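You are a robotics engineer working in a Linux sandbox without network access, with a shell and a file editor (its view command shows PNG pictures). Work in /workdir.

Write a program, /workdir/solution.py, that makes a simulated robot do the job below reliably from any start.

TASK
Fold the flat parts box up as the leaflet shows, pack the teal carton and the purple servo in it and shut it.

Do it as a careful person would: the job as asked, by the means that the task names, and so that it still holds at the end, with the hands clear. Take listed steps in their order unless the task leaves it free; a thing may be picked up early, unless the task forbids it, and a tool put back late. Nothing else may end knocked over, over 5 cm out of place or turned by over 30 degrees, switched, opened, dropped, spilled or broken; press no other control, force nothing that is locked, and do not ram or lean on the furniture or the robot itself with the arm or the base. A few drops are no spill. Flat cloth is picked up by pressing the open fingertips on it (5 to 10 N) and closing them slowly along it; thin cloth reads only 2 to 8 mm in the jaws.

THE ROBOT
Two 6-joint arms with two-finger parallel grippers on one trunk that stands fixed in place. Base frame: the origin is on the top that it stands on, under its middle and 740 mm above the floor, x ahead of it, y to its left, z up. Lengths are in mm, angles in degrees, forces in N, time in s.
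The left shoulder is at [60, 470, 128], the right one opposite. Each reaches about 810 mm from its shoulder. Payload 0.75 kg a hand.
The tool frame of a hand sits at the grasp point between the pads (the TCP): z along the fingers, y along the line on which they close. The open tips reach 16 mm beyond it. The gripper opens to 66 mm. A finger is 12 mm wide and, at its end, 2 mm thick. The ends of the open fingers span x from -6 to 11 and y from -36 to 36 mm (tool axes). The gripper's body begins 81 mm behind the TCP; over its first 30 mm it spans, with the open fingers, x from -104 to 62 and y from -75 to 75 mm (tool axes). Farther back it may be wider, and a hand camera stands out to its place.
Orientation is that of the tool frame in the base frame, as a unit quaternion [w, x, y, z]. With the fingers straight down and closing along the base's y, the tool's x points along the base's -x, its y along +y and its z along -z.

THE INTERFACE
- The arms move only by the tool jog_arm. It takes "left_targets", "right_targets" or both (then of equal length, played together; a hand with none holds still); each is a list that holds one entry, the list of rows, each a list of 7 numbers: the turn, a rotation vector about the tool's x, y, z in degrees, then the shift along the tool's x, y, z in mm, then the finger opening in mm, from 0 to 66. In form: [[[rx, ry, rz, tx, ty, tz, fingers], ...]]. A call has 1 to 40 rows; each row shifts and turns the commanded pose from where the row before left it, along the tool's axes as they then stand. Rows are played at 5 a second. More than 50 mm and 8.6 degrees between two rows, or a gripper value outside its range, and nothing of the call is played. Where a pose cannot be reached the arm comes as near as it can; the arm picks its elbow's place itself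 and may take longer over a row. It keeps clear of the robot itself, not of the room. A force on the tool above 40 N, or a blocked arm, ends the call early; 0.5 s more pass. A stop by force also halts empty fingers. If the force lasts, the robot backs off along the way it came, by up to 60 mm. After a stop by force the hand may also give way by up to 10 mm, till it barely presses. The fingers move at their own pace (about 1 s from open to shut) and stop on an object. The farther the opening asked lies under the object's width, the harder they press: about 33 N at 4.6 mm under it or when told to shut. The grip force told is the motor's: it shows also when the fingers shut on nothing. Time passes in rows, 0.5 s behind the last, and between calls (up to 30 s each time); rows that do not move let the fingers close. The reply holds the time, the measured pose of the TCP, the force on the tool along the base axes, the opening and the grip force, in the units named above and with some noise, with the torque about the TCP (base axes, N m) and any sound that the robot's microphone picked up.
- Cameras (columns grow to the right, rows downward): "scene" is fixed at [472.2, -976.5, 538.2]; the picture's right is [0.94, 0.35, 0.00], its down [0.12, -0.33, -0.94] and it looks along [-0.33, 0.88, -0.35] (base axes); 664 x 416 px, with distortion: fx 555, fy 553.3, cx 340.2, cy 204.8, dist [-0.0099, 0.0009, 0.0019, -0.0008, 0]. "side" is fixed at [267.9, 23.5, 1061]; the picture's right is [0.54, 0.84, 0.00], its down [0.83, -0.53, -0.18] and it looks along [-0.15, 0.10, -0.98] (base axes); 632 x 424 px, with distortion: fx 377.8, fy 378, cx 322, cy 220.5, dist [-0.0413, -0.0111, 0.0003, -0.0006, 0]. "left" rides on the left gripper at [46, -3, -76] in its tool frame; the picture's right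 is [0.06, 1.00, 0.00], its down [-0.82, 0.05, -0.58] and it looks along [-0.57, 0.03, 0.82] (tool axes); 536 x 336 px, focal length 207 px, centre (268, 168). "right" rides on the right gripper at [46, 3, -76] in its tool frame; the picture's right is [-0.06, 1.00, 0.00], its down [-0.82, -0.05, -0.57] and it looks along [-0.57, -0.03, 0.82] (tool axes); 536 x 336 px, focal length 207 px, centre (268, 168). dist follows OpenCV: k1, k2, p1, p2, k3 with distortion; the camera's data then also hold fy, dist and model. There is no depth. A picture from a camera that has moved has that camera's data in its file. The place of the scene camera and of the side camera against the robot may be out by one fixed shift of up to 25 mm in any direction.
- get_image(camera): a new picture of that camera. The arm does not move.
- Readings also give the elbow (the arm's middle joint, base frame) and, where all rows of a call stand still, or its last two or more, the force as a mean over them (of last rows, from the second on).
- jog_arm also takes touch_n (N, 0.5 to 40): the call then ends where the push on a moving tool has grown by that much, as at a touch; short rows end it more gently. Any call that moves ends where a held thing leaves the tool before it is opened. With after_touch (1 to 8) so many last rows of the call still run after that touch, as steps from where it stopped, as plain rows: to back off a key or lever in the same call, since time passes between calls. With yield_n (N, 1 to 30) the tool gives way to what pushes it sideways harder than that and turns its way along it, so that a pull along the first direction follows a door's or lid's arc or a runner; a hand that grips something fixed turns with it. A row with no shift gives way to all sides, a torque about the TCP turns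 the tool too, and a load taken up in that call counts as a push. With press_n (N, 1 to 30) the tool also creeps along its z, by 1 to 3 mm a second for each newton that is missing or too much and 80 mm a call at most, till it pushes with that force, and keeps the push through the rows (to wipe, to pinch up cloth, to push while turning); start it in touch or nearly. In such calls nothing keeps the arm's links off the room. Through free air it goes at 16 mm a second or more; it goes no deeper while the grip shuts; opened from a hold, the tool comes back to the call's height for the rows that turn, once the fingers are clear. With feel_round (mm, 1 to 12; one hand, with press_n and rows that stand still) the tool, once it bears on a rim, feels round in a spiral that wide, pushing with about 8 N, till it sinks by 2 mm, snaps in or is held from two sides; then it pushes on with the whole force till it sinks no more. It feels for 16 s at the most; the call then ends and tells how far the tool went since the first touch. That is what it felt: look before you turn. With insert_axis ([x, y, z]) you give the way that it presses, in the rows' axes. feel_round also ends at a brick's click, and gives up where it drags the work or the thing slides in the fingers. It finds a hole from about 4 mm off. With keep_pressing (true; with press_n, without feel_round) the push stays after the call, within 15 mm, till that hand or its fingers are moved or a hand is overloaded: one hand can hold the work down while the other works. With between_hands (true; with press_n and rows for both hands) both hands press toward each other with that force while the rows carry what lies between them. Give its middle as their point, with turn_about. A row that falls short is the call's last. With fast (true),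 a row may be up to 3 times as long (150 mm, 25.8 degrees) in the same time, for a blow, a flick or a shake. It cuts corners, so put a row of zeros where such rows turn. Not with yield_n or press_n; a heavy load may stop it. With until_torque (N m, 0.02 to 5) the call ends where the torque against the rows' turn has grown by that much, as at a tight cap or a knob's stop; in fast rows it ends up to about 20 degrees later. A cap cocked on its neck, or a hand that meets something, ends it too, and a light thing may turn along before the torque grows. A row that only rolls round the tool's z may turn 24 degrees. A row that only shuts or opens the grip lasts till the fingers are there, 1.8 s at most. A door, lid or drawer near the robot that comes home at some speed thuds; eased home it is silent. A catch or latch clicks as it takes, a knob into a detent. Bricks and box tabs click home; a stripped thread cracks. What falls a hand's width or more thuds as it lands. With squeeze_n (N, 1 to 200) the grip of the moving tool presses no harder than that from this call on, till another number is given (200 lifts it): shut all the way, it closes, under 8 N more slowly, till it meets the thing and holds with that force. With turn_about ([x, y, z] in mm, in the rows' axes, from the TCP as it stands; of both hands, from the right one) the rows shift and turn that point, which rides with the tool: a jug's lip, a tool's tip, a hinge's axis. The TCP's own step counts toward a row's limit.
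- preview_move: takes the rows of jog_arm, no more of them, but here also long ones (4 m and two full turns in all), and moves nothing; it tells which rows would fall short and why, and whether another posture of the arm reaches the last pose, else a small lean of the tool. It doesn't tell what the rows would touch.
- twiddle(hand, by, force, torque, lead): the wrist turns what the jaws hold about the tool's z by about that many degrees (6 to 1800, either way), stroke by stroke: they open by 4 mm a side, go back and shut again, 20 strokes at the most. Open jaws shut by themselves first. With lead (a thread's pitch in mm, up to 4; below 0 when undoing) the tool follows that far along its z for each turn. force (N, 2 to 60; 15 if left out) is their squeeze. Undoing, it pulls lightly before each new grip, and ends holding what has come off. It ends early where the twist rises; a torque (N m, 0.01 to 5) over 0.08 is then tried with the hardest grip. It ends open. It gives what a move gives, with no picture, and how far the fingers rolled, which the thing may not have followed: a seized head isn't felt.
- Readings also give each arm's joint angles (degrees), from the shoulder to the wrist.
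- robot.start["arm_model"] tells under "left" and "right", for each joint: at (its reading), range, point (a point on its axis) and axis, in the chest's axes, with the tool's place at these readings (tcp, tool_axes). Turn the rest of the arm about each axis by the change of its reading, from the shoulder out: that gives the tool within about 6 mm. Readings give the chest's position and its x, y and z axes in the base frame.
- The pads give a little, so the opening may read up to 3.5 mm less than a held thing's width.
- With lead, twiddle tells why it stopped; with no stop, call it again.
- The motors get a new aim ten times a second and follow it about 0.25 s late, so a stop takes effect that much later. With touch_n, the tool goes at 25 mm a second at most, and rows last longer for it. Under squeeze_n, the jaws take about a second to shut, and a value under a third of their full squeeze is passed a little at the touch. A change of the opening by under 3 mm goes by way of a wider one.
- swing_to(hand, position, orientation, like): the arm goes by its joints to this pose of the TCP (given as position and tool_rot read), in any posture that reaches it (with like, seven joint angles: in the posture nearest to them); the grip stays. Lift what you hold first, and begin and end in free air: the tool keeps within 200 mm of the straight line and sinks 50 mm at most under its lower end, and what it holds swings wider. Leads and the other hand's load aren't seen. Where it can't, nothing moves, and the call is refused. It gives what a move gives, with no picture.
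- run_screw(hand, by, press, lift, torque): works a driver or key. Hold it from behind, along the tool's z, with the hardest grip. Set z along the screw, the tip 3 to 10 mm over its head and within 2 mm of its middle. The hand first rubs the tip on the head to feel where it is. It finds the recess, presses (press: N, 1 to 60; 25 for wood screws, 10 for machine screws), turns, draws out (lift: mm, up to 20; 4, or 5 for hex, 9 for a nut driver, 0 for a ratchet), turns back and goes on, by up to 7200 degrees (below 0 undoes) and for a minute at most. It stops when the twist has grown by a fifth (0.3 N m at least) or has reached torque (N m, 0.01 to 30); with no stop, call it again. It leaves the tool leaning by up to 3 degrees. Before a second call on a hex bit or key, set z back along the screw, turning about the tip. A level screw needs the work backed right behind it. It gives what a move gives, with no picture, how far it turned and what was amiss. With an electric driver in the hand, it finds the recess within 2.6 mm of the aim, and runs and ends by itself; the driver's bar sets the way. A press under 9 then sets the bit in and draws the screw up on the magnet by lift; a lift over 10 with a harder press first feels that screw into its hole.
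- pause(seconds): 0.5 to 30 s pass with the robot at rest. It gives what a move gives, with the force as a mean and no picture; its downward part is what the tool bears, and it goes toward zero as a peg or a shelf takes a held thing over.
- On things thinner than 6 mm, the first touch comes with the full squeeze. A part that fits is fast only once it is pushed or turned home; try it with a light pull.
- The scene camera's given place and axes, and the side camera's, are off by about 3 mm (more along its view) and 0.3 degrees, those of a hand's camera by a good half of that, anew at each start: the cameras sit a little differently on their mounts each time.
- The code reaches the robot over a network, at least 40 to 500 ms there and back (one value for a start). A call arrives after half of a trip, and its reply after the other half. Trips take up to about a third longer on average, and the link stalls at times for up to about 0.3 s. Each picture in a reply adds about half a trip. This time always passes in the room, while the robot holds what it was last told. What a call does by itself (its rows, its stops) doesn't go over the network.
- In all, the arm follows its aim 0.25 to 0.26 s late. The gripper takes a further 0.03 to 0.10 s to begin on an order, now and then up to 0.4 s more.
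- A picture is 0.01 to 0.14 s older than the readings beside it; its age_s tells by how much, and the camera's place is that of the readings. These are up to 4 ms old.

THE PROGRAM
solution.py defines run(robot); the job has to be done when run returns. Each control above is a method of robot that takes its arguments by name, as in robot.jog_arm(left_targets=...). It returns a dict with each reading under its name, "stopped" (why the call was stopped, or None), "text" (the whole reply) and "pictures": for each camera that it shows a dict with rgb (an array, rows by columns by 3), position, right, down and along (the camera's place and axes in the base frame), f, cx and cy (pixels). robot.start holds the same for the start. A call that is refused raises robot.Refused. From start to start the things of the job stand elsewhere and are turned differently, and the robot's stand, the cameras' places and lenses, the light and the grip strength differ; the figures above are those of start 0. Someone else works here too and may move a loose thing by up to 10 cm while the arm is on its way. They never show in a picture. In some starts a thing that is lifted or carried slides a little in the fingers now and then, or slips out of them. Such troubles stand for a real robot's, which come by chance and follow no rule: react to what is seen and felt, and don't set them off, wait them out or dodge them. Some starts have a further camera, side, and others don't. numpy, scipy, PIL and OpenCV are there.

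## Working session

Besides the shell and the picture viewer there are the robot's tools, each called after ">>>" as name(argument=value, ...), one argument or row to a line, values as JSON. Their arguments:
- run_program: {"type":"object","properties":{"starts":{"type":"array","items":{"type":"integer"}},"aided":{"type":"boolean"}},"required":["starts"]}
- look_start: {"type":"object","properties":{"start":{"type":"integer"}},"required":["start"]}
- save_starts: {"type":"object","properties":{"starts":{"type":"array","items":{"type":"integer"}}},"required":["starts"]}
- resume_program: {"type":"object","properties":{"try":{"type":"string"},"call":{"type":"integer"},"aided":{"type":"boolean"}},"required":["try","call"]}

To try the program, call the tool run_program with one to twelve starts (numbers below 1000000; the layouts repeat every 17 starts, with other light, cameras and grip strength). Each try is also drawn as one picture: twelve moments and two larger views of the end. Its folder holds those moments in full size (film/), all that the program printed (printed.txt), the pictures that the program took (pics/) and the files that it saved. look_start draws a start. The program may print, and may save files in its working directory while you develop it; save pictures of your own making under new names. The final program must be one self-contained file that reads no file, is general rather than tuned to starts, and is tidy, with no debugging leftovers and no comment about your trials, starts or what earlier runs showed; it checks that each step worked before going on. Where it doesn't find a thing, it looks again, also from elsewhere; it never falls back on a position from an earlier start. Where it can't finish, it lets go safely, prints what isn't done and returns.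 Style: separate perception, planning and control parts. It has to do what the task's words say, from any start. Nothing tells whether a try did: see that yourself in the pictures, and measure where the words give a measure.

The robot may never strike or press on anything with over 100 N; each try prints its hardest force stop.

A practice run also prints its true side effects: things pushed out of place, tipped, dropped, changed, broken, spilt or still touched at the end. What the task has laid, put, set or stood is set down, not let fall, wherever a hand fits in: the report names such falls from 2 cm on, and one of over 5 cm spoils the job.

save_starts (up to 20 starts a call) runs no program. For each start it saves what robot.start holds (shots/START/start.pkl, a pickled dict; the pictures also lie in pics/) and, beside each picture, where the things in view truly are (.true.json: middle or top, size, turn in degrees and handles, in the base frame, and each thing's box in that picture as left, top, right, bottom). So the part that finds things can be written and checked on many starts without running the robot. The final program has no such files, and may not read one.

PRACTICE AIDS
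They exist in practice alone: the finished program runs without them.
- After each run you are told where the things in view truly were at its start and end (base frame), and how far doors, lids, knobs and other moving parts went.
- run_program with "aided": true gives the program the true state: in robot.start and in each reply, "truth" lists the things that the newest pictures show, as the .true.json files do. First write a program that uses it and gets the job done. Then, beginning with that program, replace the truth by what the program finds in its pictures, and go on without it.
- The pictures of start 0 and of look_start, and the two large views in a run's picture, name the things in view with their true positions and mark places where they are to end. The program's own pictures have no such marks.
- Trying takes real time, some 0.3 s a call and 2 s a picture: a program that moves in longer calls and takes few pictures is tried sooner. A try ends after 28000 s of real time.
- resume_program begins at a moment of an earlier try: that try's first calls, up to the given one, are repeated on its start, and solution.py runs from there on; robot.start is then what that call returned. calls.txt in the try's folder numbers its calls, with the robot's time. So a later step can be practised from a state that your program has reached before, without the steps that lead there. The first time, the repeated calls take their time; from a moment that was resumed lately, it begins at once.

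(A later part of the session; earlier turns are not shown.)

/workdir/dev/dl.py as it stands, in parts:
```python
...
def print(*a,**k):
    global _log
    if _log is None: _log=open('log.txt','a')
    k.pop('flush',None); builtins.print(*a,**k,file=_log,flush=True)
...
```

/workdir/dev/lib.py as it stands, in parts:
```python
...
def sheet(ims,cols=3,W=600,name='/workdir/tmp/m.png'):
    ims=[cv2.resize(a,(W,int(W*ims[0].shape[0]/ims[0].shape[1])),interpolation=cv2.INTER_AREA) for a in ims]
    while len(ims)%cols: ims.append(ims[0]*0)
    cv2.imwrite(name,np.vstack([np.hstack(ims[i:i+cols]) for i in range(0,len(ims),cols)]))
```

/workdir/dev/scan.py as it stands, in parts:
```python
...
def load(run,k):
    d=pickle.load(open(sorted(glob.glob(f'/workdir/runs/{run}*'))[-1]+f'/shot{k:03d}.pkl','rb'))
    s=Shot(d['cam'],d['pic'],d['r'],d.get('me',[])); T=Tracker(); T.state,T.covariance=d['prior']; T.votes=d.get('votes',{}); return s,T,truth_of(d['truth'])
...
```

```bash
cd /workdir; head -c 29000 src/p_plan.py
```

```text
# ======================================================================================
# Planning
# ======================================================================================


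class Job:
    """The steps of the job. The near hand is on the lid's side of the box, the far hand
    on the side of the front wall."""

    def __init__(self, robot, reading):
        self.tracker = Tracker()
        self.arms = Arms(robot, self.tracker, reading)
        self.near, self.far = HANDS
        self.lane = 1.0  # the sign of y on the near hand's half of the table

    # ---- poses in the box frame

    def axes(self, hand, lean_x=0.0, lean_y=0.0, roll=0.0):
        """Tool axes whose body leans towards +X and +Y; unrolled, it closes along X."""
        home = 1 if hand == self.near else -1
        upright = np.column_stack([home * Y, home * X, -Z])
        return turn([-lean_y, lean_x, 0]) @ turn(roll * Z) @ upright

    def at(self, tip, axes, opening, towards=None, frame=None):
        """The pose that has the fingertips at a point of the box frame: their middle, or
        the one finger that lies in the direction `towards`."""
        finger = 0 if towards is None else np.sign(axes[:, 1] @ towards)
        tool = Frame(axes, np.asarray(tip, float) - axes @ vec(0, finger * opening / 2, TIP))
        return Pose((frame or self.tracker.box()).carry(tool), opening)

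    def tip(self, hand, towards=None):
        tool = self.tracker.box().relative(self.arms.tool(hand))
        finger = 0 if towards is None else np.sign(tool.axes[:, 1] @ towards)
        return tool(vec(0, finger * self.arms.opening(hand) / 2, TIP))

    # ---- common moves

    def look(self, hand):
        shot = self.arms.shot(hand)
        return self.tracker.correct(shot)

    def travel(self, hand, pose, height=130.0):
        """Up, across and down to a pose."""
        here, there = self.arms.goal(hand), pose.frame
        height = max(height, there.origin[2])
        path = []
        if here.origin[2] < height - 5:
            path.append(Pose(self.arms.raised(hand, here, height)))
        path.append(Pose(self.arms.raised(hand, there, height), pose.opening))
        return self.arms.move(hand, path + [pose, STILL], step=48, free=True)

    def lift(self, hand, height=130.0, opening=None):
        here = self.arms.goal(hand)
        rise = max(0.0, self.arms.raised(hand, here, height).origin[2] - here.origin[2])
        self.arms.move(hand, [self.arms.shifted(hand, Z * min(rise, 20)),
                              self.arms.shifted(hand, Z * rise, opening)], step=25, free=True)

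    def park(self, hand):
        """Back to the hand's own end of the box, out of the other's way."""
        home = 1 if hand == self.near else -1
        self.travel(hand, self.at((0, 150 if home > 0 else -230, 150), self.axes(hand, 0, home * 10), OPEN))

    def across(self, hand, lean_y=0.0):
        """Tool axes that close along Y, with the gripper's bracket away from the mast."""
        home = 1 if hand == self.near else -1
        return self.axes(hand, 0, lean_y, 90 * home * self.lane)

    def hold(self, hand, x, y, axes, opening=0.0, newtons=14):
        """Press the blank to the table and keep it so."""
        self.travel(hand, self.at((x, y, 85), axes, OPEN))
        self.look(hand)
        self.arms.move(hand, [self.at((x, y, 80), axes, opening), STILL, STILL,
                              self.at((x, y, 16), axes, opening)], step=20)
        self.arms.keep_pressing(hand, newtons, 7)
        self.tracker.loosen_box(6, 1.5)

    def let_go(self, hand):
        self.arms.pressing.pop(hand, None)
        self.lift(hand)
        self.tracker.loosen_box(10, 2)

    def askew(self):
        """By how much the box has to turn to lie square."""
        return wrap(90 - self.lane * 90 - self.tracker.state[5])

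    def drag(self, hand, x, y):
        """Pull the box to a place, and turn it square, under the fingertips that hold it."""
        arms, goal = self.arms, vec(x, self.lane * y, 0)
        for _ in range(3):
            box, swing = self.tracker.box(), self.askew()
            if norm((box.origin - goal)[:2]) < 7 and abs(swing) < 3.5:
                return
            grip, start = box.relative(arms.tool(hand)), arms.tool(hand)
            target = Frame(turn(np.clip(1.3 * swing, -20, 20) * Z) @ box.axes, goal).carry(grip)
            shift = (target.origin - start.origin) * [1, 1, 0]
            axes = target.axes @ start.axes.T @ arms.goal(hand).axes
            beyond, there = (Pose(Frame(axes, start.origin + shift + extra * unit(shift) - 4 * Z))
                             for extra in (min(9.0, norm(shift)), 0))
            arms.press(hand, 10, [beyond, there], arms.downward(hand), step=8, turn_step=2)
            arms.keep_pressing(hand, arms.pressing[hand], 0)
            turned = rotation_vector(arms.tool(hand).axes @ start.axes.T)[2]
            moved = arms.tool(hand).origin + turn(0.7 * turned * Z) @ (box.origin - start.origin)
            self.tracker.state[[0, 1, 5]] = *moved[:2], self.tracker.state[5] + 0.7 * turned
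            self.tracker.loosen_box(6, 2 + 0.3 * abs(turned))
            self.look(hand)
            log('   dragged', ii(self.tracker.state[[0, 1, 5]]), 'to', ii(goal[:2]), 'turned %.0f' % turned)

    def slide_box(self, hand, goal, yaw, spot, lean_y=0.0):
        """Drag the box over the table under two open fingertips."""
        axes = self.axes(hand, 0, lean_y)
        for attempt in range(4):
            self.travel(hand, self.at((*spot, 100), axes, OPEN), height=100)
            self.look(hand)
            box = self.tracker.box()
            swing = wrap(yaw - self.tracker.state[5])
            if norm(box.origin[:2] - goal) < 8 and abs(swing) < 3:
                return
            self.arms.settle(hand, self.at((*spot, 12), axes, OPEN), tolerance=4)
            start = self.arms.goal(hand)
            target = Frame(turn((yaw + np.clip(2 * swing, -6, 6)) * Z), vec(*goal, 0)).carry(box.relative(start))
            shift = target.origin - start.origin
            target = Frame(target.axes, target.origin + shift * min(1.0, 9 / max(norm(shift), 1)))
            self.arms.press(hand, 8, [STILL] * 5 + [Pose(target)], step=8, turn_step=2)
            self.arms.aim[hand] = Frame(self.arms.aim[hand].axes, tool_frame(self.arms.reading, hand).origin)
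            self.tracker.place_box(*goal, yaw - swing * 0.3, 8, 2 + abs(swing) * 0.3)
            self.lift(hand, 100)

    # ---- folding

    def measure(self, hand, name, views):
        """Look from here, then from other places, until a doubted fold's angle is clear."""
        self.look(hand)
        for view in views:
            if name not in self.tracker.votes:
                break
            self.travel(hand, view(), height=100)
            self.look(hand)
        self.tracker.expect(name, self.tracker.angle(name), 2)
        return self.tracker.angle(name)

    def view(self, hand, x, y, z=100, lean_x=0.0, lean_y=0.0):
        return lambda: self.at((x, y, z), self.axes(hand, lean_x, lean_y), OPEN)

    def pick_up_edge(self, hand, beside, inward, height, bearing):
        """Give a flat panel a first bend: a fingertip on the table bears against its edge
        and rises slowly, so that the pad takes it along. Tells how high it got."""
        arms, inward = self.arms, self.tracker.box().axes @ inward
        arms.settle(hand, beside)
        arms.press(hand, 4, [STILL] * 8)
        table, away = arms.tool(hand).origin[2], arms.shifted(hand, Z * 30 - inward * 2)
        if hand == self.near:
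            arms.move(hand, [arms.shifted(hand, Z * 2), arms.shifted(hand, inward * (bearing + 14) + Z * 2), STILL], step=4)
        else:
            arms.press(hand, 2, [arms.shifted(hand, inward * (bearing + 12)), STILL], step=4)
        reached, lag = 0.0, bearing
        for _ in range(24):
            push = np.clip(0.7 + 0.4 * (bearing - lag), 0.7, 2.5)
            arms.move(hand, [arms.shifted(hand, inward * push + Z * 3)], step=2)
            lag = (arms.goal(hand).origin - arms.tool(hand).origin) @ inward
            if lag < bearing / 4:
                break
            reached = arms.tool(hand).origin[2] - table
            if reached > height:
                arms.wait(1)
                break
        arms.move(hand, [away, STILL], step=15, free=True)
        self.tracker.loosen_box(7, 2)
        return reached

    def swing(self, hand, name, towards, peak):
        """Push a panel on round its crease. The pad sticks to the card, so each short step
        sets out from where the fingertip really is."""
        panel, arms = PANELS[name], self.arms
        parent = self.tracker.box().carry(self.tracker.panel(panel.parent))

        def polar():
            tip = parent.inside(self.tracker.box()(self.tip(hand, towards)))
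            out, up = tip @ panel.outward - panel.hinge, tip[2] - BOARD / 2
            return np.hypot(out, up), np.degrees(np.arctan2(up, out)) % 360

        def onward(angle):
            return parent.axes @ (Z * cos(angle) - panel.outward * sin(angle))

        radius, angle = polar()
        for _ in range(10):
            if angle > peak - 2 or norm(arms.force(hand)) > 35:
                break
            step = min(radius * np.radians(peak - angle), np.interp(norm(arms.force(hand)), (18, 32), (8, 3)))
            lead = np.clip((arms.goal(hand).origin - arms.tool(hand).origin) @ onward(angle), 0, 22)
            goal = arms.tool(hand).origin + arms.eased(hand, onward(angle + 5)) * (lead + step)
            done = arms.move(hand, [Pose(Frame(arms.goal(hand).axes, goal))], step=5)
            radius, angle = polar()
            log(f'   swing r{radius:.0f} a{angle:.0f} lead{lead:.0f}', ii(arms.force(hand) @ self.tracker.box().axes))
            if not done:
                break

    def fold_side(self, s):
        hand, name = self.near, ("side", s)

        def finger(x, z, lean=7, opening=OPEN, lean_y=0):
            return self.at((s * x, -30, z), self.axes(hand, s * lean, lean_y), opening, s * X)

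        def on_side(angle, lean, opening):
            x, z = SIDE_X + 46 * cos(angle) + 1.5 * sin(angle), 1.5 + 46 * sin(angle)
            return finger(x, z, lean, opening, np.interp(angle, (70, 120), (0, 16)))

        waiting, peak = self.view(hand, s * 110, 50), 150
        for _ in range(4):
            self.travel(hand, waiting(), height=100)
            self.travel(hand, finger(SIDE_EDGE + 6, 30), height=100)
            self.look(hand)
            for _ in range(5):
                if self.tracker.angle(name) >= 6.5:
                    break
                if self.hold_has_slipped():
                    self.hold_front()
                    self.travel(hand, waiting(), height=100)
                    self.travel(hand, finger(SIDE_EDGE + 6, 30), height=100)
                    self.look(hand)
                reached = self.pick_up_edge(hand, finger(SIDE_EDGE + 6, 7), -s * X, 27, 18)
                self.tracker.expect(name, max(0.0, 0.9 * reached - 15), 1.5)
                self.look(hand)
            self.arms.move(hand, [finger(SIDE_EDGE + 6, 1), finger(137, 3, 12), finger(130, 16, 16),
                                  finger(123, 32, 20), finger(113, 44, 20)], step=4, turn_step=2)
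            self.tracker.loosen_box(4, 1)
            self.tracker.doubt(name, -2, 100, 70)
            self.look(hand)
            if self.tracker.angle(name) < 20:
                self.lift(hand, 100)
                self.tracker.expect(name, self.tracker.angle(name), 2)
                continue
            self.arms.follow(hand, [on_side(78, 20, 56), on_side(98, 22, 42), on_side(122, 26, 26)], most=(8, 8, 12))
            self.swing(hand, name, s * X, peak)
            self.dev(hand)
            self.arms.wait(12)
            self.arms.move(hand, [on_side(135, 24, 26), on_side(110, 24, 26), on_side(88, 20, 26),
                                  finger(101, 75, 15, 26), finger(104, 100, 10), STILL], step=15)
            self.tracker.loosen_box(3, 1)
            self.tracker.doubt(name, -2, 110, 90)
            for t in (-1, 1):
                self.tracker.expect(("ear", s, t), -25, 12)
            angle = self.measure(hand, name, [self.view(hand, s * 130, 50), self.view(hand, s * 20, 50)])
            for t in (-1, 1):
                self.tracker.doubt(("ear", s, t), -55, 5, np.interp(angle, (78, 88, 96), (0, -15, -45)))
            self.travel(hand, waiting(), height=100)
            self.look(hand)
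            if angle > 86.5:
                return
            peak = min(165, peak + 1.5 * (91 - angle))
        raise Unfinished("a side could not be folded up")

    def fold_ear(self, s, t, wanted, peak):
        """One fingertip swings the ear round. It works low, so that the side stays up."""
        hand, name = self.near if t > 0 else self.far, ("ear", s, t)

        def finger(angle, z=None, radius=46):
            gap = 1.5 + 6 * abs(sin(angle)) + 4 * max(0, -cos(angle))
            x = 96 - radius * sin(angle) + gap * cos(angle)
            y = EAR_Y + radius * cos(angle) + gap * sin(angle)
            z = z or np.interp(angle, (-20, 0, 30, 60, 90, 120, 150), (16, 18, 22, 25, 25, 22, 18))
            lean_x = np.interp(angle, (0, 45, 90, 150), (12, 10, 0, -8))
            lean_y = np.interp(angle, (0, 40, 90, 130), (-4, 5, 5, 0)) if t > 0 else -22
            roll = s * t * np.interp(angle, (60, 120), (0, 25))
            return self.at((s * x, t * y, z), self.axes(hand, s * lean_x, lean_y, roll),
                           np.interp(angle, (10, 50), (OPEN, 36)), s * X)

        for attempt in range(3):
            start = self.tracker.angle(name) - 20
            self.travel(hand, Pose(finger(start, 85).frame, OPEN), height=90)
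            self.look(hand)
            self.arms.move(hand, [finger(start, 80), finger(start, None if t > 0 else 24), STILL], step=20)
            if t < 0:
                self.arms.settle(hand, finger(start), tolerance=4)
            self.arms.move(hand, [finger(a) for a in np.arange(start, peak, 10)] + [finger(peak)]
                           + [STILL] * 10, step=10)
            self.dev(hand)
            self.arms.move(hand, [finger(a) for a in (130, 110, 90, 70)]
                           + [finger(70, 70), Pose(finger(70, 100).frame, OPEN), STILL], step=20)
            self.tracker.loosen_box(3, 1)
            self.tracker.expect(("side", s), self.tracker.angle(("side", s)) - 2, 4)
            self.tracker.doubt(name, -2, 120, 80)
            angle = self.measure(hand, name, [self.view(hand, s * 40, t * 98, lean_y=min(0, 22 * t)),
                                              self.view(hand, s * 90, t * 60, lean_y=min(0, 22 * t))])
            if angle > wanted:
                return
            peak += min(8, wanted + 8 - angle)
        raise Unfinished("an ear could not be turned in")

    def set_side(self, s):
        """Creases stick: a side that was pushed out stays up again once it is pushed back."""
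        hand, name = self.far, ("side", s)

        def finger(x, z, opening=50):
            return self.at((s * x, -35, z), self.axes(hand, s * 8, -20), opening, s * X)

        self.travel(hand, finger(120, 95, OPEN), height=95)
        self.look(hand)
        self.arms.move(hand, [finger(120, 80), finger(120, 44)], step=20)
        self.arms.settle(hand, finger(118, 42), tolerance=4)
        self.arms.move(hand, [finger(81, 46), STILL, STILL, finger(116, 42), finger(120, 95, OPEN)], step=8)
        self.tracker.expect(name, 89, 3)

    def on_panel(self, name, point, **folds):
        """Where a point of the flat blank lies in the box frame with these folds changed."""
        angles = [folds.get(each, self.tracker.angle(each)) for each in NAMES]
        return panel_frames(angles)[name](point)

    def raise_front_wall(self):
        """Curl the inner wall's edge up by friction, get a fingertip under it and push."""
        hand, arms = self.far, self.arms

        def finger(y, z, lean=7):
            return self.at((0, y, z), self.across(hand, -lean), OPEN, -Y)

        def under_wall(front, curl):
            _, y, z = self.on_panel("inner", (0, 19 - INNER_EDGE, 0), front=front, top=curl / 2, inner=curl / 2)
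            return finger(y, z, 24)

        self.travel(hand, finger(-170, 90), height=100)
        self.look(hand)
        for _ in range(4):
            self.travel(hand, finger(-INNER_EDGE - 7, 40), height=60)
            self.look(hand)
            inward = self.tracker.box().axes @ Y
            arms.settle(hand, finger(-INNER_EDGE - 7, 7))
            arms.press(hand, 4, [STILL] * 7)
            arms.press(hand, 2, [arms.shifted(hand, inward * 14), STILL], step=4)
            start = arms.tool(hand).origin
            arms.press(hand, 3, [arms.shifted(hand, Z * 52), STILL], direction=inward, step=2)
            self.dev(hand)
            followed = (arms.tool(hand).origin - start) @ inward
            arms.move(hand, [finger(-INNER_EDGE - 12, 30), STILL], step=15, free=True)
            self.tracker.doubt("top", 0, 40, 10)
            self.look(hand)
            if followed < 36:
                break
        arms.settle(hand, finger(-INNER_EDGE - 8, 7, 20), tolerance=4)
        arms.press(hand, 3, [STILL] * 6 + [arms.shifted(hand, inward * 18)], step=4)
        arms.move(hand, [finger(12 - INNER_EDGE, 10, 24), under_wall(0, 35), under_wall(3, 52), under_wall(10, 64)], step=4, turn_step=2)
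        self.dev(hand)
        arms.move(hand, [under_wall(a, 66) for a in range(20, 61, 10)], step=6)
        self.dev(hand)
        arms.move(hand, [under_wall(a, 66) for a in (70, 79)] + [STILL] * 8, step=6)
        self.dev(hand)
        arms.move(hand, [under_wall(70, 50), finger(-150, 100, 20), finger(-160, 130, 20), STILL], step=20)
        self.tracker.loosen_box(4, 1)
        self.tracker.expect("top", 8, 5)
        self.tracker.doubt("front", -2, 95, 45)
        return self.measure(hand, "front", [self.view(hand, 0, -150, 140, lean_y=-10)])

    def tuck_inner_wall(self):
        """The inner finger rolls the wall over close to its top; the outer one comes down
        behind the front wall, and the two pinch the tabs home."""
        hand, arms = self.far, self.arms

        def finger(y, z, lean, opening=56):
            return self.at((0, y, z), self.across(hand, -lean), opening, Y)

        def behind_wall(angle, opening):
            return finger(-WALL_Y - 92 * cos(angle), 92 * sin(angle), 30, opening)

        _, y, z = self.on_panel("inner", (0, -INNER_EDGE - 4, 0))
        self.travel(hand, finger(y - 10, z + 30, 30, OPEN), height=135)
        self.look(hand)
        _, y, z = self.on_panel("inner", (0, -INNER_EDGE - 4, 0))
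        arms.settle(hand, finger(y - 18, z + 10, 30, 16), tolerance=4)
        rest = self.tracker.angle("front")
        arms.follow(hand, [finger(y - 16, z - 12, 30, 16), finger(y - 8, z - 26, 30, 16)]
                    + [behind_wall(a, 16 if a < 65 else 50) for a in np.linspace(rest + 8, 75, 3)]
                    + [finger(-85, 88, 25), finger(-76, 84, 23), finger(-68, 78, 22)])
        self.dev(hand)
        arms.follow(hand, [finger(-61, 70, 20), finger(-57, 62, 18)])
        self.dev(hand)
        for y in (-54, -49, -45):
            for _ in range(3):
                if self.tip(hand, Y)[2] > 48:
                    arms.follow(hand, [finger(y, self.tip(hand, Y)[2] - 14, 14, 58)], most=(8, 8, 32))
                    self.dev(hand)
            if self.tip(hand, Y)[2] < 54:
                break
            arms.relax(hand)
            arms.follow(hand, [finger(y, 76, 14, 58), finger(y + 5, 74, 14, 58)])
        else:
            raise Unfinished("the inner wall would not go down")
        arms.follow(hand, [finger(-53, 38, 10, 48)])
        arms.follow(hand, [finger(-54, 28, 6, 36), finger(-60, 22, 3, 26)], most=(12, 12, 15))
        self.dev(hand)
        arms.relax(hand)
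        arms.follow(hand, [finger(-68, 22, 2, 16), finger(-75, 22, 2, 9)._replace(opening=0)], most=(6, 6, 4))
        self.dev(hand)
        for _ in range(4):
            if arms.opening(hand) < 11:
                break
            arms.move(hand, [arms.shifted(hand, Z * 7), STILL, STILL], step=3)
            self.dev(hand)
        arms.move(hand, [arms.shifted(hand, -Z * 22), STILL, STILL], step=4)
        self.dev(hand)
        arms.relax(hand)
        arms.move(hand, [Pose(None, 40), STILL, STILL], step=3)
        self.dev(hand)
        self.lift(hand, 120, OPEN)
        self.tracker.expect("front", 90, 1)
        self.tracker.expect("top", 90, 1)
        self.look(hand)

    def hold_has_slipped(self):
        return norm(self.tip(self.far)[:2] - (4, -68)) > 20 or abs(self.askew()) > 9

    def hold_front(self):
        """Bring the blank to the work place and hold its floor down with the far hand."""
        if self.far in self.arms.pressing:
            self.lift(self.near)
            self.let_go(self.far)
            self.travel(self.far, self.view(self.far, 0, -200, 130, lean_y=-14)())
        self.slide_box(self.near, vec(145, self.lane * 188), 90 - self.lane * 90, (0, 40))
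        self.park(self.near)
        self.hold(self.far, 4, -68, self.axes(self.far, 0, -28), opening=46, newtons=25)

    def hold_back(self):
        self.hold(self.near, 0, 50, self.across(self.near), opening=40)

    def fold_sides(self):
        self.hold_front()
        for s in (-1, 1):
            self.fold_side(s)

    def fold_back_ears(self):
        self.drag(self.far, 160, 175)
        for s in (-1, 1):
            self.fold_ear(s, 1, 76, 152)

    def fold_front_ears(self):
        self.park(self.near)
        self.let_go(self.far)
        self.travel(self.far, self.view(self.far, 0, -150, 110, lean_y=-14)())
        self.hold_back()
        self.drag(self.near, 152, 180)
        outer = int(self.lane)
        self.fold_ear(outer, -1, 76, 158)
        self.drag(self.near, 212, 185)
        self.fold_ear(-outer, -1, 76, 158)
        self.drag(self.near, 165, 185)

    def fold_front(self):
        for _ in range(3):
            if self.raise_front_wall() > 30:
                return
        raise Unfinished("the front wall could not be raised")

    def advance(self):
        self.travel(self.far, self.at((0, -215, 130), self.across(self.far, -20), OPEN))
        self.drag(self.near, 160, 125)
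        for s in (-1, 1):
            self.set_side(s)
            self.dev(self.far)

    def seat_tabs(self):
        hand, arms = self.far, self.arms
        axes = self.axes(hand, 0, -8)
        self.travel(hand, self.at((0, -75, 110), axes, OPEN), height=110)
        self.look(hand)
        arms.settle(hand, self.at((0, -75, 70), axes, OPEN))
        arms.press(hand, 6, [STILL] * 8, arms.downward(hand))
        self.dev(hand)
        arms.press(hand, 14, [STILL] * 8, arms.downward(hand))
        self.dev(hand)
        self.lift(hand, 130)
        self.dev(hand)

    # ---- the lid

    def riding(self, name, tip, axes, opening, folds=(), towards=None):
        """A pose that rides on a panel, given in the flat blank, with these folds changed."""
        angles = [dict(folds).get(each, self.tracker.angle(each)) for each in NAMES]
        return self.at(tip, axes, opening, towards, self.tracker.box().carry(panel_frames(angles)[name]))

    def tip_tray(self):
        """Rock the tray back by its front wall, so that the table creases the back wall."""
        hand, arms = self.near, self.arms
        self.travel(self.far, self.at((self.lane * 60, -400, 200), self.axes(self.far), OPEN))
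        self.let_go(hand)

        def grip(z, opening, frame=None):
            return self.at((0, -78, z), self.across(hand), opening, frame=frame)

        self.travel(hand, grip(115, OPEN), height=115)
        self.look(hand)
        arms.settle(hand, grip(80, 36))
        arms.follow(hand, [grip(27, 36)], step=15)
        arms.move(hand, [Pose(None, 0), STILL])
        self.dev(hand)
        station = Frame(turn((90 - self.lane * 90) * Z), vec(160, self.lane * 25, 0))
        arms.follow(hand, [grip(28, 0, station)] * 2, step=15)
        self.tracker.place_box(*station.origin[:2], 90 - self.lane * 90, 6, 3)
        self.dev(hand)

        def tipped(angle):
            axes = turn(-angle * X)
            return grip(26, 0, station.carry(Frame(axes, WALL_Y * Y - axes @ (WALL_Y * Y))))

        for first in (0, 30, 60):
            arms.move(hand, [tipped(first + a) for a in (8, 16, 24, 30) if first + a < 85], step=20)
            self.dev(hand)
        arms.wait(4)
        arms.move(hand, [tipped(a) for a in range(70, -1, -10)], step=25)
        self.dev(hand)
        arms.move(hand, [Pose(None, 36), STILL])
        self.lift(hand, 150, OPEN)
        self.tracker.loosen_box(8, 3)
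        self.tracker.expect("lid", 3, 3)
        self.tracker.doubt("back", -2, 60, 40)
        self.travel(hand, self.at((0, 60, 190), self.across(hand), OPEN))
        self.measure(hand, "back", [])

    def hold_floor(self):
        self.hold(self.far, 0, -8, self.across(self.far, -10), opening=40, newtons=22)

    def on_flap(self, hand, back, lid, flap, opening=0, y=316, lean=None):
        """A grip on the flap's free edge. With `lean`, the hand leans so instead of along the flap."""
        flap = flap if lean is None else 90 - lean - back - lid
        return self.riding("flap", (0, y, 1.5), self.across(hand, 90), opening, {"back": back, "lid": lid, "flap": flap})

    def raise_back_wall(self):
        """Take the lid by its flap and steer it: first the lid's crease, then the back wall."""
        hand, arms = self.near, self.arms
        if self.far not in arms.pressing:
            self.travel(hand, self.at((0, 270, 260), self.across(hand, 15), OPEN), height=260)
            self.hold_floor()

        def reach_for(y, opening=OPEN):
            slack = max(0.0, 65 - self.tracker.angle("back") - self.tracker.angle("lid"))
            return self.riding("flap", (0, y, 1.5), self.across(hand, 90 - slack), opening, {"flap": 0})

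        self.travel(hand, reach_for(375), height=250)
        self.look(hand)
        arms.settle(hand, reach_for(358), tolerance=5)
        arms.move(hand, [reach_for(316), Pose(None, 0), STILL], step=15)
        self.dev(hand)
        arms.move(hand, [self.on_flap(hand, *folds, 0) for folds in ((22, 45), (16, 75), (10, 98))] + [STILL] * 15, step=12)
        self.dev(hand)
        arms.move(hand, [self.on_flap(hand, *folds, 0, lean=-8) for folds in ((35, 62), (60, 40), (80, 28), (95, 20))]
                  + [STILL] * 20, step=12)
        self.dev(hand)
        arms.wait(6)
        arms.move(hand, [self.on_flap(hand, 70, 32, 0, lean=-8), self.on_flap(hand, 46, 44, 8), Pose(None, OPEN), STILL,
                         self.on_flap(hand, 46, 44, 0, OPEN, 365)], step=15)
        self.tracker.expect("back", 44, 4)
        self.tracker.expect("lid", 42, 4)
        self.look(hand)
        self.dev(hand)

    def twist_wing(self, s):
        hand, arms, name = self.near, self.arms, ("wing", s)

        def grip(y, opening, angle=0.0, lag=0.0):
            axes = turn(-s * lag * Y) @ np.column_stack([-s * X, -s * Z, -Y])
            return self.riding(name, (s * 129, y, 1.5), axes, opening, {name: angle})

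        self.travel(hand, grip(335, OPEN), height=280)
        self.look(hand)
        arms.settle(hand, grip(300, 50), tolerance=4)
        arms.follow(hand, [grip(249, 50)], step=15)
        arms.move(hand, [Pose(None, 0), STILL])
        self.dev(hand)
        for angles in (range(15, 61, 15), range(75, 121, 15), (135, 150)):
            arms.move(hand, [grip(249, 0, a, a / 7) for a in angles], step=12)
            self.dev(hand)
        arms.wait(8)
        arms.move(hand, [grip(249, 0, a, 0) for a in (135, 120, 105, 92)] + [Pose(None, 26), STILL, grip(330, 26, 92)], step=15)
        self.tracker.doubt(name, 0, 110, 85)
        arms.move(hand, [grip(345, OPEN, 92)])
        self.measure(hand, name, [])
        self.dev(hand)

    def fold_wings(self):
        for s in (-1, 1):
            self.twist_wing(s)

    def at_hinge(self, back, lid, gap=0.0, up=0.0):
        """The upper finger on the lid near its hinge, the lower one ready behind the back wall."""
        tip = self.on_panel("lid", (0, LID_Y + 27, 0), back=back, lid=lid) + (0, gap, up)
        return self.at(tip, self.across(self.near, np.interp(lid, (53, 90), (51, 22))), 36, -Y)

    def back_up_hinge(self):
        hand, arms = self.near, self.arms
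        self.let_go(self.far)

        def behind(gap, up):
            return self.at_hinge(self.tracker.angle("back"), self.tracker.angle("lid"), gap, up)

        self.travel(hand, behind(60, 130)._replace(opening=OPEN), height=265)
        self.look(hand)
        arms.move(hand, [behind(50, 50), behind(25, 2)], step=15)
        arms.follow(hand, [behind(8, 0), behind(0, 0)], most=(6, 6, 8))
        self.dev(hand)

    def bend_flap(self):
        hand, arms = self.far, self.arms
        self.travel(hand, s
```

```bash
cd /workdir; tail -c +28900 src/p_plan.py; cat dev/hook.py dev/lib.py dev/ov.py dev/L dev/kin.py; cat solution.py
```

```text
(hand)

    def bend_flap(self):
        hand, arms = self.far, self.arms
        self.travel(hand, self.at((0, -40, 230), self.across(hand, -45), OPEN), height=200)
        self.look(hand)
        back, lid = self.tracker.angle("back"), self.tracker.angle("lid")

        def reach_for(y):
            return self.riding("flap", (0, y, 1.5), self.across(hand, back + lid - 38), OPEN, {"flap": 0})

        above = reach_for(322)
        arms.move(hand, [Pose(Frame(above.frame.axes, above.frame(vec(0, 0, -70)))), STILL], step=20)
        self.dev(hand)
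        arms.follow(hand, [Pose(Frame(above.frame.axes, above.frame(vec(0, 0, -35)))), reach_for(316)], step=12)
        self.dev(hand)
        arms.move(hand, [self.on_flap(hand, back, lid, 0, lean=-38), STILL], step=5)
        self.dev(hand)
        for angles in ((50, 65, 80), (95, 110)):
            arms.move(hand, [self.on_flap(hand, back, lid, a) for a in angles], step=10)
            self.dev(hand)
            log('   q', ii(np.array(arms.reading[hand + '_joint angles'])[[0, 1, 3, 4, 5, 6]]))
        arms.wait(4)
        arms.move(hand, [self.on_flap(hand, back, lid, a) for a in (95, 80, 62)]
                  + [Pose(None, 46), STILL, self.on_flap(hand, back, lid, 62, 46, 375)], step=12)
        self.tracker.expect("flap", 62, 5)
        self.dev(hand)

    def lower_lid(self):
        """The far hand stops the tray; the near one rights the back wall and tips the lid."""
        hand, arms = self.near, self.arms
        self.travel(self.far, self.front_finger(-135, 90, OPEN))
        self.look(self.far)
        arms.settle(self.far, self.front_finger(-105, 46))
        arms.follow(self.far, [self.front_finger(-83, 46)])
        self.dev(self.far)
        for back in (55, 70, 82, 90):
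            arms.follow(hand, [self.at_hinge(back, 53)], most=(6, 8, 8))
            self.dev(hand)
        for lid in (60, 66):
            arms.follow(hand, [self.at_hinge(90, lid)], most=(6, 8, 10))
            self.dev(hand)
        self.tracker.expect("back", 88, 2)
        self.tracker.expect("lid", 64, 4)

    def front_finger(self, y, z, opening=36):
        return self.at((0, y, z), self.axes(self.far, 0, -55), opening)

    def tuck_flap(self):
        hand, arms = self.far, self.arms
        arms.move(hand, [self.front_finger(-125, 50), self.front_finger(-130, 100, OPEN), STILL], step=10)
        self.dev(hand)
        self.look(hand)
        _, y, z = self.on_panel("flap", (0, FLAP_Y + 30, 0))
        log('flap at', ii((y, z)))
        if y > -50: raise Unfinished("dev")
        arms.settle(hand, self.front_finger(y - 12, z + 6))
        for point in ((y + 4, z - 2), (-72, max(z - 4, 86)), (-63, 86), (-64, 74), (-67, 66)):
            arms.follow(hand, [self.front_finger(*point)], step=4)
            self.dev(hand)
        arms.relax(hand)
        arms.move(hand, [self.front_finger(-100, 80), self.front_finger(-100, 125)], step=8)
        self.dev(hand)

    def press_lid(self):
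        hand, arms = self.far, self.arms
        axes = self.axes(hand, 0, -25)
        arms.settle(hand, self.at((0, -58, 125), axes, 36))
        for z in (90, 78, 68, 61):
            arms.follow(hand, [self.at((0, -58, z), axes, 36)], step=5)
            self.dev(hand)
        arms.press(hand, 8, [STILL] * 10, arms.downward(hand))
        self.dev(hand)
        arms.wait(5)
        self.lift(hand, 130)
        self.dev(hand)
        arms.move(self.near, [arms.shifted(self.near, self.tracker.box().axes @ vec(0, 25, 30))], step=5)
        self.dev(self.near)
        self.lift(self.near, 160)
        arms.wait(5)
        self.dev(self.near)
exec(open('/workdir/dev/lib.py').read())
import builtins,copy
_lf=open('log.txt','a')
def log(*a): builtins.print(*a,file=_lf,flush=True)
def ii(v): return '('+' '.join('%.0f'%a for a in v)+')'
class Counter:
    def __init__(s,r,n=0): s.r=r; s.n=n; s.last=None; s.Refused=r.Refused; s.start=r.start
    def __getattr__(s,k):
        f=getattr(s.r,k)
        def g(**kw):
            s.n+=1; s.last=f(**kw)
            if s.last.get('stopped'): log(f'   !{s.n}',s.last['stopped'][:60])
            for l in s.last['text'].split('\n'):
                if any(w in l.lower() for w in('sound','click','heard','thud')): log('   SOUND',l[:100],[k for k in s.last if not k.startswith(('left','right','chest'))])
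            return s.last
        return g
G={'job':None,'k':0,'shot':None}
_move=Arms.move
def move(self,hand,poses,**kw):
    ok=_move(self,hand,poses,**kw); r=self.reading; j=G['job']
    fr=sys._getframe(1)
    while fr.f_code.co_name in("press","follow"): fr=fr.f_back
    who=fr.f_code.co_name+str(fr.f_lineno)
    extra=[l[:110] for l in r['text'].split('\n') if not l.startswith(('time','left_','right_','chest','left joints','right joints','stopped in','stops so far'))]
    quiet=G.get('quiet') or fr.f_code.co_name in('travel','settle','lift','hold')+G.get('mute',())
    if not quiet or not ok or extra:
        B=j.tracker.box(); lag=(tool_frame(r,hand).origin-self.aim[hand].origin)@B.axes
        log(f"#{self.robot.n} {who} {'N' if hand==j.near else 'F'} {ii(j.tip(hand))} lag{ii(lag)} F{ii(self.force(hand)@B.axes)} g{self.opening(hand):.0f}", '' if ok else 'q'+ii(np.array(r[hand+'_joint angles'])[[0,1,3,4,5,6]]),(r['stopped'] or '')[:70],*extra)
    if not ok:
        G['fails']=G.get('fails',0)+1
        if G['fails']>G.get('maxfails',1): raise Unfinished('dev: too many failed moves')
    return ok
Arms.move=move
_shot=Arms.shot
def shot(self,hand):
    s=_shot(self,hand); G['k']+=1; r=self.robot.last; s.truth=r.get('truth'); s.k=G['k']
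    pickle.dump(dict(cam=hand,pic=r['pictures'][hand],truth=s.truth,r={k:v for k,v in self.reading.items() if k not in('pictures','text')},prior=(self.tracker.state.copy(),self.tracker.covariance.copy()),votes=copy.deepcopy(self.tracker.votes),me=list(self.mount_errors[hand])),open(f"shot{G['k']:03d}.pkl",'wb'))
    return s
Arms.shot=shot
_correct=Tracker.correct
def correct(self,s,*a,**k):
    before=self.state.copy(); opened=list(self.votes); ok=_correct(self,s,*a,**k); b,ang=truth_of(s.truth); st=self.state
    cv2.imwrite(f"ov{s.k:03d}.jpg",overlay(self,s))
    if G.get('cheat',0)>1 and b and norm(st[:2]-b['centre'][:2])>8: log('  CHEATPOS',ii(st[[0,1,5]])); self.state[:2]=b['centre'][:2]; self.state[self.ERROR[s.hand][:3]]=before[self.ERROR[s.hand][:3]]
    old=G.setdefault('ang',{}); txt=[]
    for n in NAMES[1:]:
        e=self.angle(n); t=ang.get(n)
        if t is None:
            if abs(e-old.get(n,0))>2.5: txt.append(f"{short(n)}~{e:.0f}"); old[n]=e
        elif abs(t-old.get(n,0))>2.5 or abs(t-e)>4 or n in opened:
            txt.append(f"{short(n)}={t:.0f}/{e:.0f}"+(f"[{self.margins.get(n,0):.0f}]" if n in opened else '')); old[n]=t
        if t is not None:
            G.setdefault('true',{})[n]=t
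            if G.get('cheat') and n not in self.votes and abs(t-e)>G.get('tol',6): self.assume([18+NAMES.index(n)],t,2)
    if not(G.get('quiet') and ok and not txt): log(f"  L{s.k}{s.hand[0]} {'' if ok else 'LOST'} {self.quality[0]:.0f}/{self.quality[1]} {ii(st[[0,1,5]])}",('T'+ii([*b['centre'][:2],b['yaw']])+(f" tilt{b['tilt']}" if b['tilt'] else '')) if b else '',*txt)
    return ok
Tracker.correct=correct
def peek(j,*cams):
    for c in cams:
        r=j.arms.robot.get_image(camera=c); b,ang=truth_of(r.get('truth'))
        log('  peek',c,b and (ii([*b['centre'],b['yaw']]),b['tilt']),*[f"{short(n)}={t:.0f}" for n,t in ang.items() if abs(t)>1])
def begin(robot,resume=None):
    if resume:
        d=pickle.load(open(glob.glob('/workdir/runs/'+resume[0]+'*')[0]+f'/state_{resume[1]}.pkl','rb'))
        c=Counter(robot,d['n']); r=c.pause(seconds=.5); j=Job(c,r); j.__dict__.update(d['job'])
        j.tracker.state,j.tracker.covariance=d['T']; j.arms.asked=d['asked']; j.arms.mount_errors=d['me']; j.arms.pressing=d.get('pressing',{j.far:25})
        for h in HANDS: j.arms.aim[h]=Frame(*d['aim'][h])
    else:
        c=Counter(robot); j=Job(c,robot.start)
    G['job']=j; return j
def from_truth(j):
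    b,_=truth_of(j.arms.robot.start['truth']); j.tracker.place_box(*b['centre'][:2],b['yaw'],4,2)
    j.lane=np.sign(b['centre'][1]); j.near,j.far=HANDS if j.lane>0 else HANDS[::-1]
    g=j.arms.goal(j.far); j.arms.move(j.far,[Pose(Frame(g.axes,vec(220,-j.lane*260,220)))],free=True)
def stages(j,*names):
    for n in names:
        a=j.arms; log(f"== {n} call {a.robot.n} t{a.reading['time']:.0f}")
        pickle.dump(dict(n=a.robot.n,job={k:v for k,v in j.__dict__.items() if k not in('arms','tracker')},T=(j.tracker.state,j.tracker.covariance),asked=a.asked,me=a.mount_errors,pressing=a.pressing,aim={h:tuple(a.aim[h]) for h in HANDS}),open(f'state_{n}.pkl','wb'))
        if n=='end': break
        try: getattr(j,n)()
        except Unfinished as e: log('UNFINISHED',e); break

_measure=Job.measure
def measure(self,hand,name,*a,**k):
    e=_measure(self,hand,name,*a,**k); t=G.get('true',{}).get(name)
    if G.get('cheat') and t is not None and abs(t-e)>6:
        log('  CHEAT',short(name),round(e),t); self.tracker.expect(name,t,2); e=t
    return e
Job.measure=measure

def true_angle(j,name,cam='scene'):
    r=j.arms.robot.get_image(camera=cam); return truth_of(r.get('truth'))[1].get(name)

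def dev(self,hand): now(self,hand)
Job.dev=dev

_pick=Job.pick_up_edge
def pick(self,*a,**k):
    r=_pick(self,*a,**k); log(f'  picked {r:.0f}'); return r
Job.pick_up_edge=pick

def resync(j):
    A={}; B=None
    for c in('scene','left','right'):
        b,ang=truth_of(j.arms.robot.get_image(camera=c).get('truth')); A.update(ang); B=b or B
    j.tracker.place_box(*B['centre'][:2],B['yaw'],3,1)
    for n,t in A.items(): j.tracker.assume([18+NAMES.index(n)],t,2)
    G['ang']=dict(A); G['nowang']=dict(A)
    log('  resync',ii([*B['centre'],B['yaw']]),*[f"{short(n)}={t:.0f}" for n,t in A.items() if abs(t)>1])
def now(j,cam='scene'):
    b,ang=truth_of(j.arms.robot.get_image(camera=cam).get('truth')); old=G.setdefault('nowang',{})
    log('  now',b and 'T'+ii([*b['centre'],b['yaw'],b['tilt']]),*[f"{short(n)}={t:.0f}" for n,t in ang.items() if abs(t-old.get(n,0))>1.5]); old.update(ang)
    return b,ang
def reaim(j):
    for h in HANDS: j.arms.aim[h]=tool_frame(j.arms.reading,h)
def ee(j,txt,hand=None,names=(('side',-1),('side',1),('ear',-1,-1),('ear',1,-1),'front','top','inner')):
    hand=hand or j.far; a=j.arms; B=j.tracker.box()
    b,ang=truth_of(a.robot.get_image(camera=hand).get('truth'))
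    log(txt,'t%.0f'%a.reading['time'],*[f"{short(n)}={ang[n]:.0f}" for n in names if n in ang],ii(j.tip(hand)),'F'+ii(a.force(hand)@B.axes),'g%.0f'%a.opening(hand),'lean'+ii(np.degrees(np.arcsin(-(B.axes.T@a.tool(hand).axes[:,2])[:2]))),b and 'T'+ii([*b['centre'],b['yaw'],b['tilt']]))
import glob,pickle,sys,time,os
os.environ['OPENBLAS_NUM_THREADS']='1'
exec(compile(''.join(open(f).read() for f in sorted(glob.glob('/workdir/src/[a-z]_*.py'))),'/workdir/tmp/built.py','exec'))
open('/workdir/tmp/built.py','w').write(''.join(open(f).read() for f in sorted(glob.glob('/workdir/src/[a-z]_*.py'))))
np.set_printoptions(precision=1,suppress=True,linewidth=200)
TN={'front wall':'front','wall top':'top','inner wall':'inner','back wall':'back','lid':'lid','lid flap':'flap'}
for s_,w_ in((-1,'left'),(1,'right')):
    TN[w_+' side']=('side',s_); TN[w_+' lid wing']=('wing',s_); TN[w_+' front ear']=('ear',s_,-1); TN[w_+' back ear']=('ear',s_,1)
def short(n): return n if isinstance(n,str) else n[0][0]+''.join('+' if a>0 else '-' for a in n[1:])
def truth_of(tr):
    b=None; a={}
    for t in tr or []:
        n=t['name'].replace('flat parts box','').strip()
        if n=='': b=t
        elif n in TN: a[TN[n]]=t['now']
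    return b,a
def overlay(T,shot,state=None,k=2):
    st=T.state if state is None else state
    im=cv2.resize(shot.rgb[...,::-1],None,fx=k,fy=k); f=T.match(shot,st,np.arange(len(EDGES.panel)),4)
    cs,_=cv2.findContours(cv2.resize((~shot.free).astype(np.uint8),None,fx=k,fy=k),cv2.RETR_LIST,cv2.CHAIN_APPROX_SIMPLE); cv2.drawContours(im,cs,-1,(255,128,0),1)
    if f:
        o,s,v=T.peaks(f)
        for p,a,b in zip(f.pixels,s,v):
            if b: cv2.circle(im,tuple((p*k).astype(int)),3,(0,200,0) if a>.42 else(0,0,255),-1)
    return im
def sheet(ims,cols=3,W=600,name='/workdir/tmp/m.png'):
    ims=[cv2.resize(a,(W,int(W*ims[0].shape[0]/ims[0].shape[1])),interpolation=cv2.INTER_AREA) for a in ims]
    while len(ims)%cols: ims.append(ims[0]*0)
    cv2.imwrite(name,np.vstack([np.hstack(ims[i:i+cols]) for i in range(0,len(ims),cols)]))
import sys,glob,cv2,numpy as np
run=sorted(glob.glob('/workdir/runs/%s*'%sys.argv[1]))[-1]; cols=int(sys.argv[3]) if len(sys.argv)>3 else 3; W=int(sys.argv[4]) if len(sys.argv)>4 else 520
ims=[]
for k in sys.argv[2].split(','):
    f=f'{run}/ov{int(k):03d}.jpg' if k.isdigit() else sorted(glob.glob(f'{run}/film/*'))[int(k[1:])] if k[0]=='f' else sorted(glob.glob(f'{run}/pics/*{"scene" if k[0]=="s" else "side"}.png'))[int(k[1:])]
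    a=cv2.resize(cv2.imread(f),(W,int(W*.627)),interpolation=cv2.INTER_AREA); cv2.putText(a,k,(5,20),0,.6,(0,255,255),2); ims.append(a)
while len(ims)%cols: ims.append(ims[0]*0)
cv2.imwrite('/workdir/tmp/m.png',np.vstack([np.hstack(ims[i:i+cols]) for i in range(0,len(ims),cols)]))
#!/bin/bash
n=$(ls -d /workdir/runs/* | tail -1 | sed 's/.*runs\///; s/_.*//')
for r in /workdir/runs/${1:-$n}_*; do echo $r; sed 's/  */ /g; s/\[ /[/g' $r/log.txt | cut -c1-${W:-230}; tail -1 $r/calls.txt; done
import numpy as np
from scipy.spatial.transform import Rotation as Rot
class Chain:
    def __init__(s,m,chest=np.array([0,0,128.])):
        i=[0,1,3,4,5,6]
        s.at=np.array(m['at'])[i]; s.rng=np.array(m['range'])[i]; s.pt=np.array(m['point'])[i]+chest
        s.ax=np.array(m['axis'])[i]; s.ax/=np.linalg.norm(s.ax,axis=1)[:,None]
        s.tcp=np.array(m['tcp'])+chest; s.R=Rot.from_matrix(np.array(m['tool_axes']).T).as_matrix()
    def fk(s,q):
        R=np.eye(3); t=np.zeros(3); pts=[]; axs=[]
        for k in range(6):
            pts.append(R@s.pt[k]+t); axs.append(R@s.ax[k])
            Q=Rot.from_rotvec(axs[-1]*np.radians(q[k]-s.at[k])).as_matrix()
            t=Q@(t-pts[-1])+pts[-1]; R=Q@R
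        p=R@s.tcp+t; pts=np.array(pts); axs=np.array(axs)
        J=np.vstack([np.cross(axs,p-pts).T,axs.T])
        return p,R@s.R,J,pts
exec(open('/workdir/dev/hook.py').read())
def run(robot):
    G['maxfails']=9; G['quiet']=1
    j=begin(robot); a=j.arms
    def pose(h,tip,roll=0,lean=0,op=OPEN):
        s=1 if h=='left' else -1
        ax=turn(s*lean*X)@turn(roll*Z)@np.column_stack([s*Y,s*X,-Z])
        return Pose(Frame(ax,vec(*tip)-ax@vec(0,0,TIP)),op)
    for h in HANDS:
        s=1 if h=='left' else -1
        a.move(h,[pose(h,(130,s*250,195),0,8),STILL],step=48,free=True)
    for h in HANDS: a.shot(h)
    tr={t['name']:t for t in robot.start['truth']}
    N,F=HANDS if tr['flat parts box']['centre'][1]>0 else HANDS[::-1]; s=1 if N=='left' else -1
    a.move(N,[pose(N,(130,s*215,140),0,8),STILL],free=True); a.shot(N)
    for n in('teal carton','purple servo'):
        t=tr[n]; x,y=t['centre'][:2]; opts=[wrap(t['yaw']-90,180)]; opts.append(opts[0]-180*np.sign(opts[0]))
        def cost(r):
            f=pose(F,(x,y,0),r).frame; b=f(vec(-104,0,-96)); return abs(r)/3+3*max(0,110-np.hypot(*b[:2]))
        r=min(opts,key=cost); lean=-np.interp(np.hypot(x,y),(100,170),(14,0))
        j.travel(F,pose(F,(x,y,75),r,lean)); sh=a.shot(F)
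        t2=[u for u in sh.truth if u['name']==n]; log(n,(x,y),t['yaw'],'roll',round(r),t2 and t2[0]['centre'])
        if t2: x,y=t2[0]['centre'][:2]
        a.settle(F,pose(F,(x,y,32),r,lean)); a.shot(F)
        a.move(F,[pose(F,(x,y,8),r,lean)],step=10); a.press(F,3,[STILL]*7); log('  touch',ii(a.tool(F)(vec(0,0,TIP))),ii(a.force(F)))
        a.move(F,[a.shifted(F,Z*3),Pose(None,0),STILL]); log('  grip',a.opening(F))
        a.move(F,[a.shifted(F,Z*40),STILL],step=12); sh=a.shot(F); log('  up',a.opening(F),ii(a.tool(F)(vec(0,0,TIP))),[(u['centre'],u['tilt']) for u in sh.truth if u['name']==n])
        a.move(F,[a.shifted(F,-Z*40),Pose(None,OPEN),STILL,a.shifted(F,Z*40)],step=12)
```

```bash
cd /workdir; ls runs | tail -12; cat > tmp/it0.py <<'E'
exec(open('/workdir/dev/lib.py').read())
ims=[]
for r in sorted(glob.glob('runs/062_*')):
    for k in (4,5,7,8):
        f=f'{r}/shot{k:03d}.pkl'
        if not os.path.exists(f): ims.append(np.zeros((200,300,3),np.uint8)); continue
        d=pickle.load(open(f,'rb')); ims.append(np.ascontiguousarray(d['pic']['rgb'][:220,103:433,::-1]))
sheet(ims,8,235)
d=pickle.load(open(sorted(glob.glob('runs/062_*'))[0]+'/shot004.pkl','rb'))
for t in d['truth']: print(t)
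E
python3 tmp/it0.py | cut -c1-300
```

```text
058_start12
059_start12
060_start12
061_start12
062_start18
062_start22
062_start24
062_start26
062_start31
062_start37
062_start40
062_start45
{'name': 'flat parts box', 'centre': [151.0, -194.0, 2.0], 'size': [183.0, 163.0, 3.0], 'yaw': 153.0, 'tilt': 0, 'foot_top_z': [0.0, 3.0]}
{'name': 'teal carton', 'centre': [103.0, 222.0, 8.0], 'size': [82.0, 52.0, 16.0], 'yaw': -6.0, 'tilt': 0, 'foot_top_z': [0.0, 16.0]}
{'name': 'flat parts box inside', 'top': [150.0, -195.0, 3.0], 'size': [156.0, 126.0], 'yaw': 153.0}
{'name': 'purple servo', 'centre': [8.0, 257.0, 10.0], 'size': [54.0, 43.0, 20.0], 'yaw': 93.0, 'tilt': 0, 'foot_top_z': [0.0, 20.0]}
{'name': 'flat parts box back wall', 'centre': [100.0, -292.0, 2.0], 'moves': 'turns', 'axis': [-0.89, 0.46, 0.0], 'pivot': [113.0, -266.0, 2.0], 'now': -0.0, 'shut_open': [90.0, 0.0]}
{'name': 'flat parts box right side', 'centre': [43.0, -138.0, 2.0], 'moves': 'turns', 'axis': [0.46, 0.89, 0.0], 'pivot': [69.0, -152.0, 2.0], 'now': -0.0, 'shut_open': [90.0, 0.0]}
{'name': 'flat parts box left side', 'centre': [258.0, -249.0, 2.0], 'moves': 'turns', 'axis': [-0.46, -0.89, 0.0], 'pivot': [232.0, -235.0, 2.0], 'now': 0.0, 'shut_open': [90.0, 0.0]}
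{'name': 'flat parts box front wall', 'centre': [201.0, -95.0, 2.0], 'moves': 'turns', 'axis': [0.89, -0.46, 0.0], 'pivot': [188.0, -121.0, 2.0], 'now': -0.0, 'shut_open': [90.0, 0.0]}
{'name': 'flat parts box right back ear', 'centre': [-6.0, -234.0, 2.0], 'handles': [[-12.0, -256.0, 2.0]], 'moves': 'turns', 'axis': [-0.89, 0.46, 0.0], 'pivot': [7.0, -208.0, 2.0], 'now': 0.0, 'shut_open': [90.0, 0.0]}
{'name': 'flat parts box left back ear', 'centre': [209.0, -344.0, 2.0], 'handles': [[188.0, -359.0, 2.0]], 'moves': 'turns', 'axis': [-0.89, 0.46, 0.0], 'pivot': [223.0, -319.0, 2.0], 'now': 0.0, 'shut_open': [90.0, 0.0]}
{'name': 'flat parts box wall top', 'centre': [216.0, -66.0, 2.0], 'moves': 'turns', 'axis': [0.89, -0.46, 0.0], 'pivot': [215.0, -69.0, 2.0], 'now': -0.0, 'shut_open': [90.0, 0.0]}
{'name': 'flat parts box right front ear', 'centre': [93.0, -43.0, 2.0], 'handles': [[107.0, -25.0, 2.0]], 'moves': 'turns', 'axis': [0.89, -0.46, 0.0], 'pivot': [79.0, -69.0, 2.0], 'now': -0.0, 'shut_open': [90.0, 0.0]}
{'name': 'flat parts box left front ear', 'centre': [307.0, -153.0, 2.0], 'handles': [[307.0, -128.0, 2.0]], 'moves': 'turns', 'axis': [0.89, -0.46, 0.0], 'pivot': [294.0, -179.0, 2.0], 'now': -0.0, 'shut_open': [90.0, 0.0]}
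{'name': 'red t-shirt', 'centre': [337.0, 297.0, 40.0], 'corners': [[224.0, 326.0, 7.0], [378.0, 211.0, 66.0], [430.0, 259.0, 50.0], [328.0, 420.0, 7.0]], 'top_z': 109.0}
{'name': 'flat parts box lid', 'centre': [52.0, -386.0, 2.0], 'moves': 'turns', 'axis': [-0.89, 0.46, 0.0], 'pivot': [87.0, -318.0, 2.0], 'now': 0.0, 'shut_open': [90.0, 0.0]}
{'name': 'white basket', 'centre': [325.0, 315.0, 30.0], 'size': [290.0, 220.0, 60.0], 'yaw': -90.0, 'tilt': 0, 'foot_top_z': [0.0, 60.0]}
```

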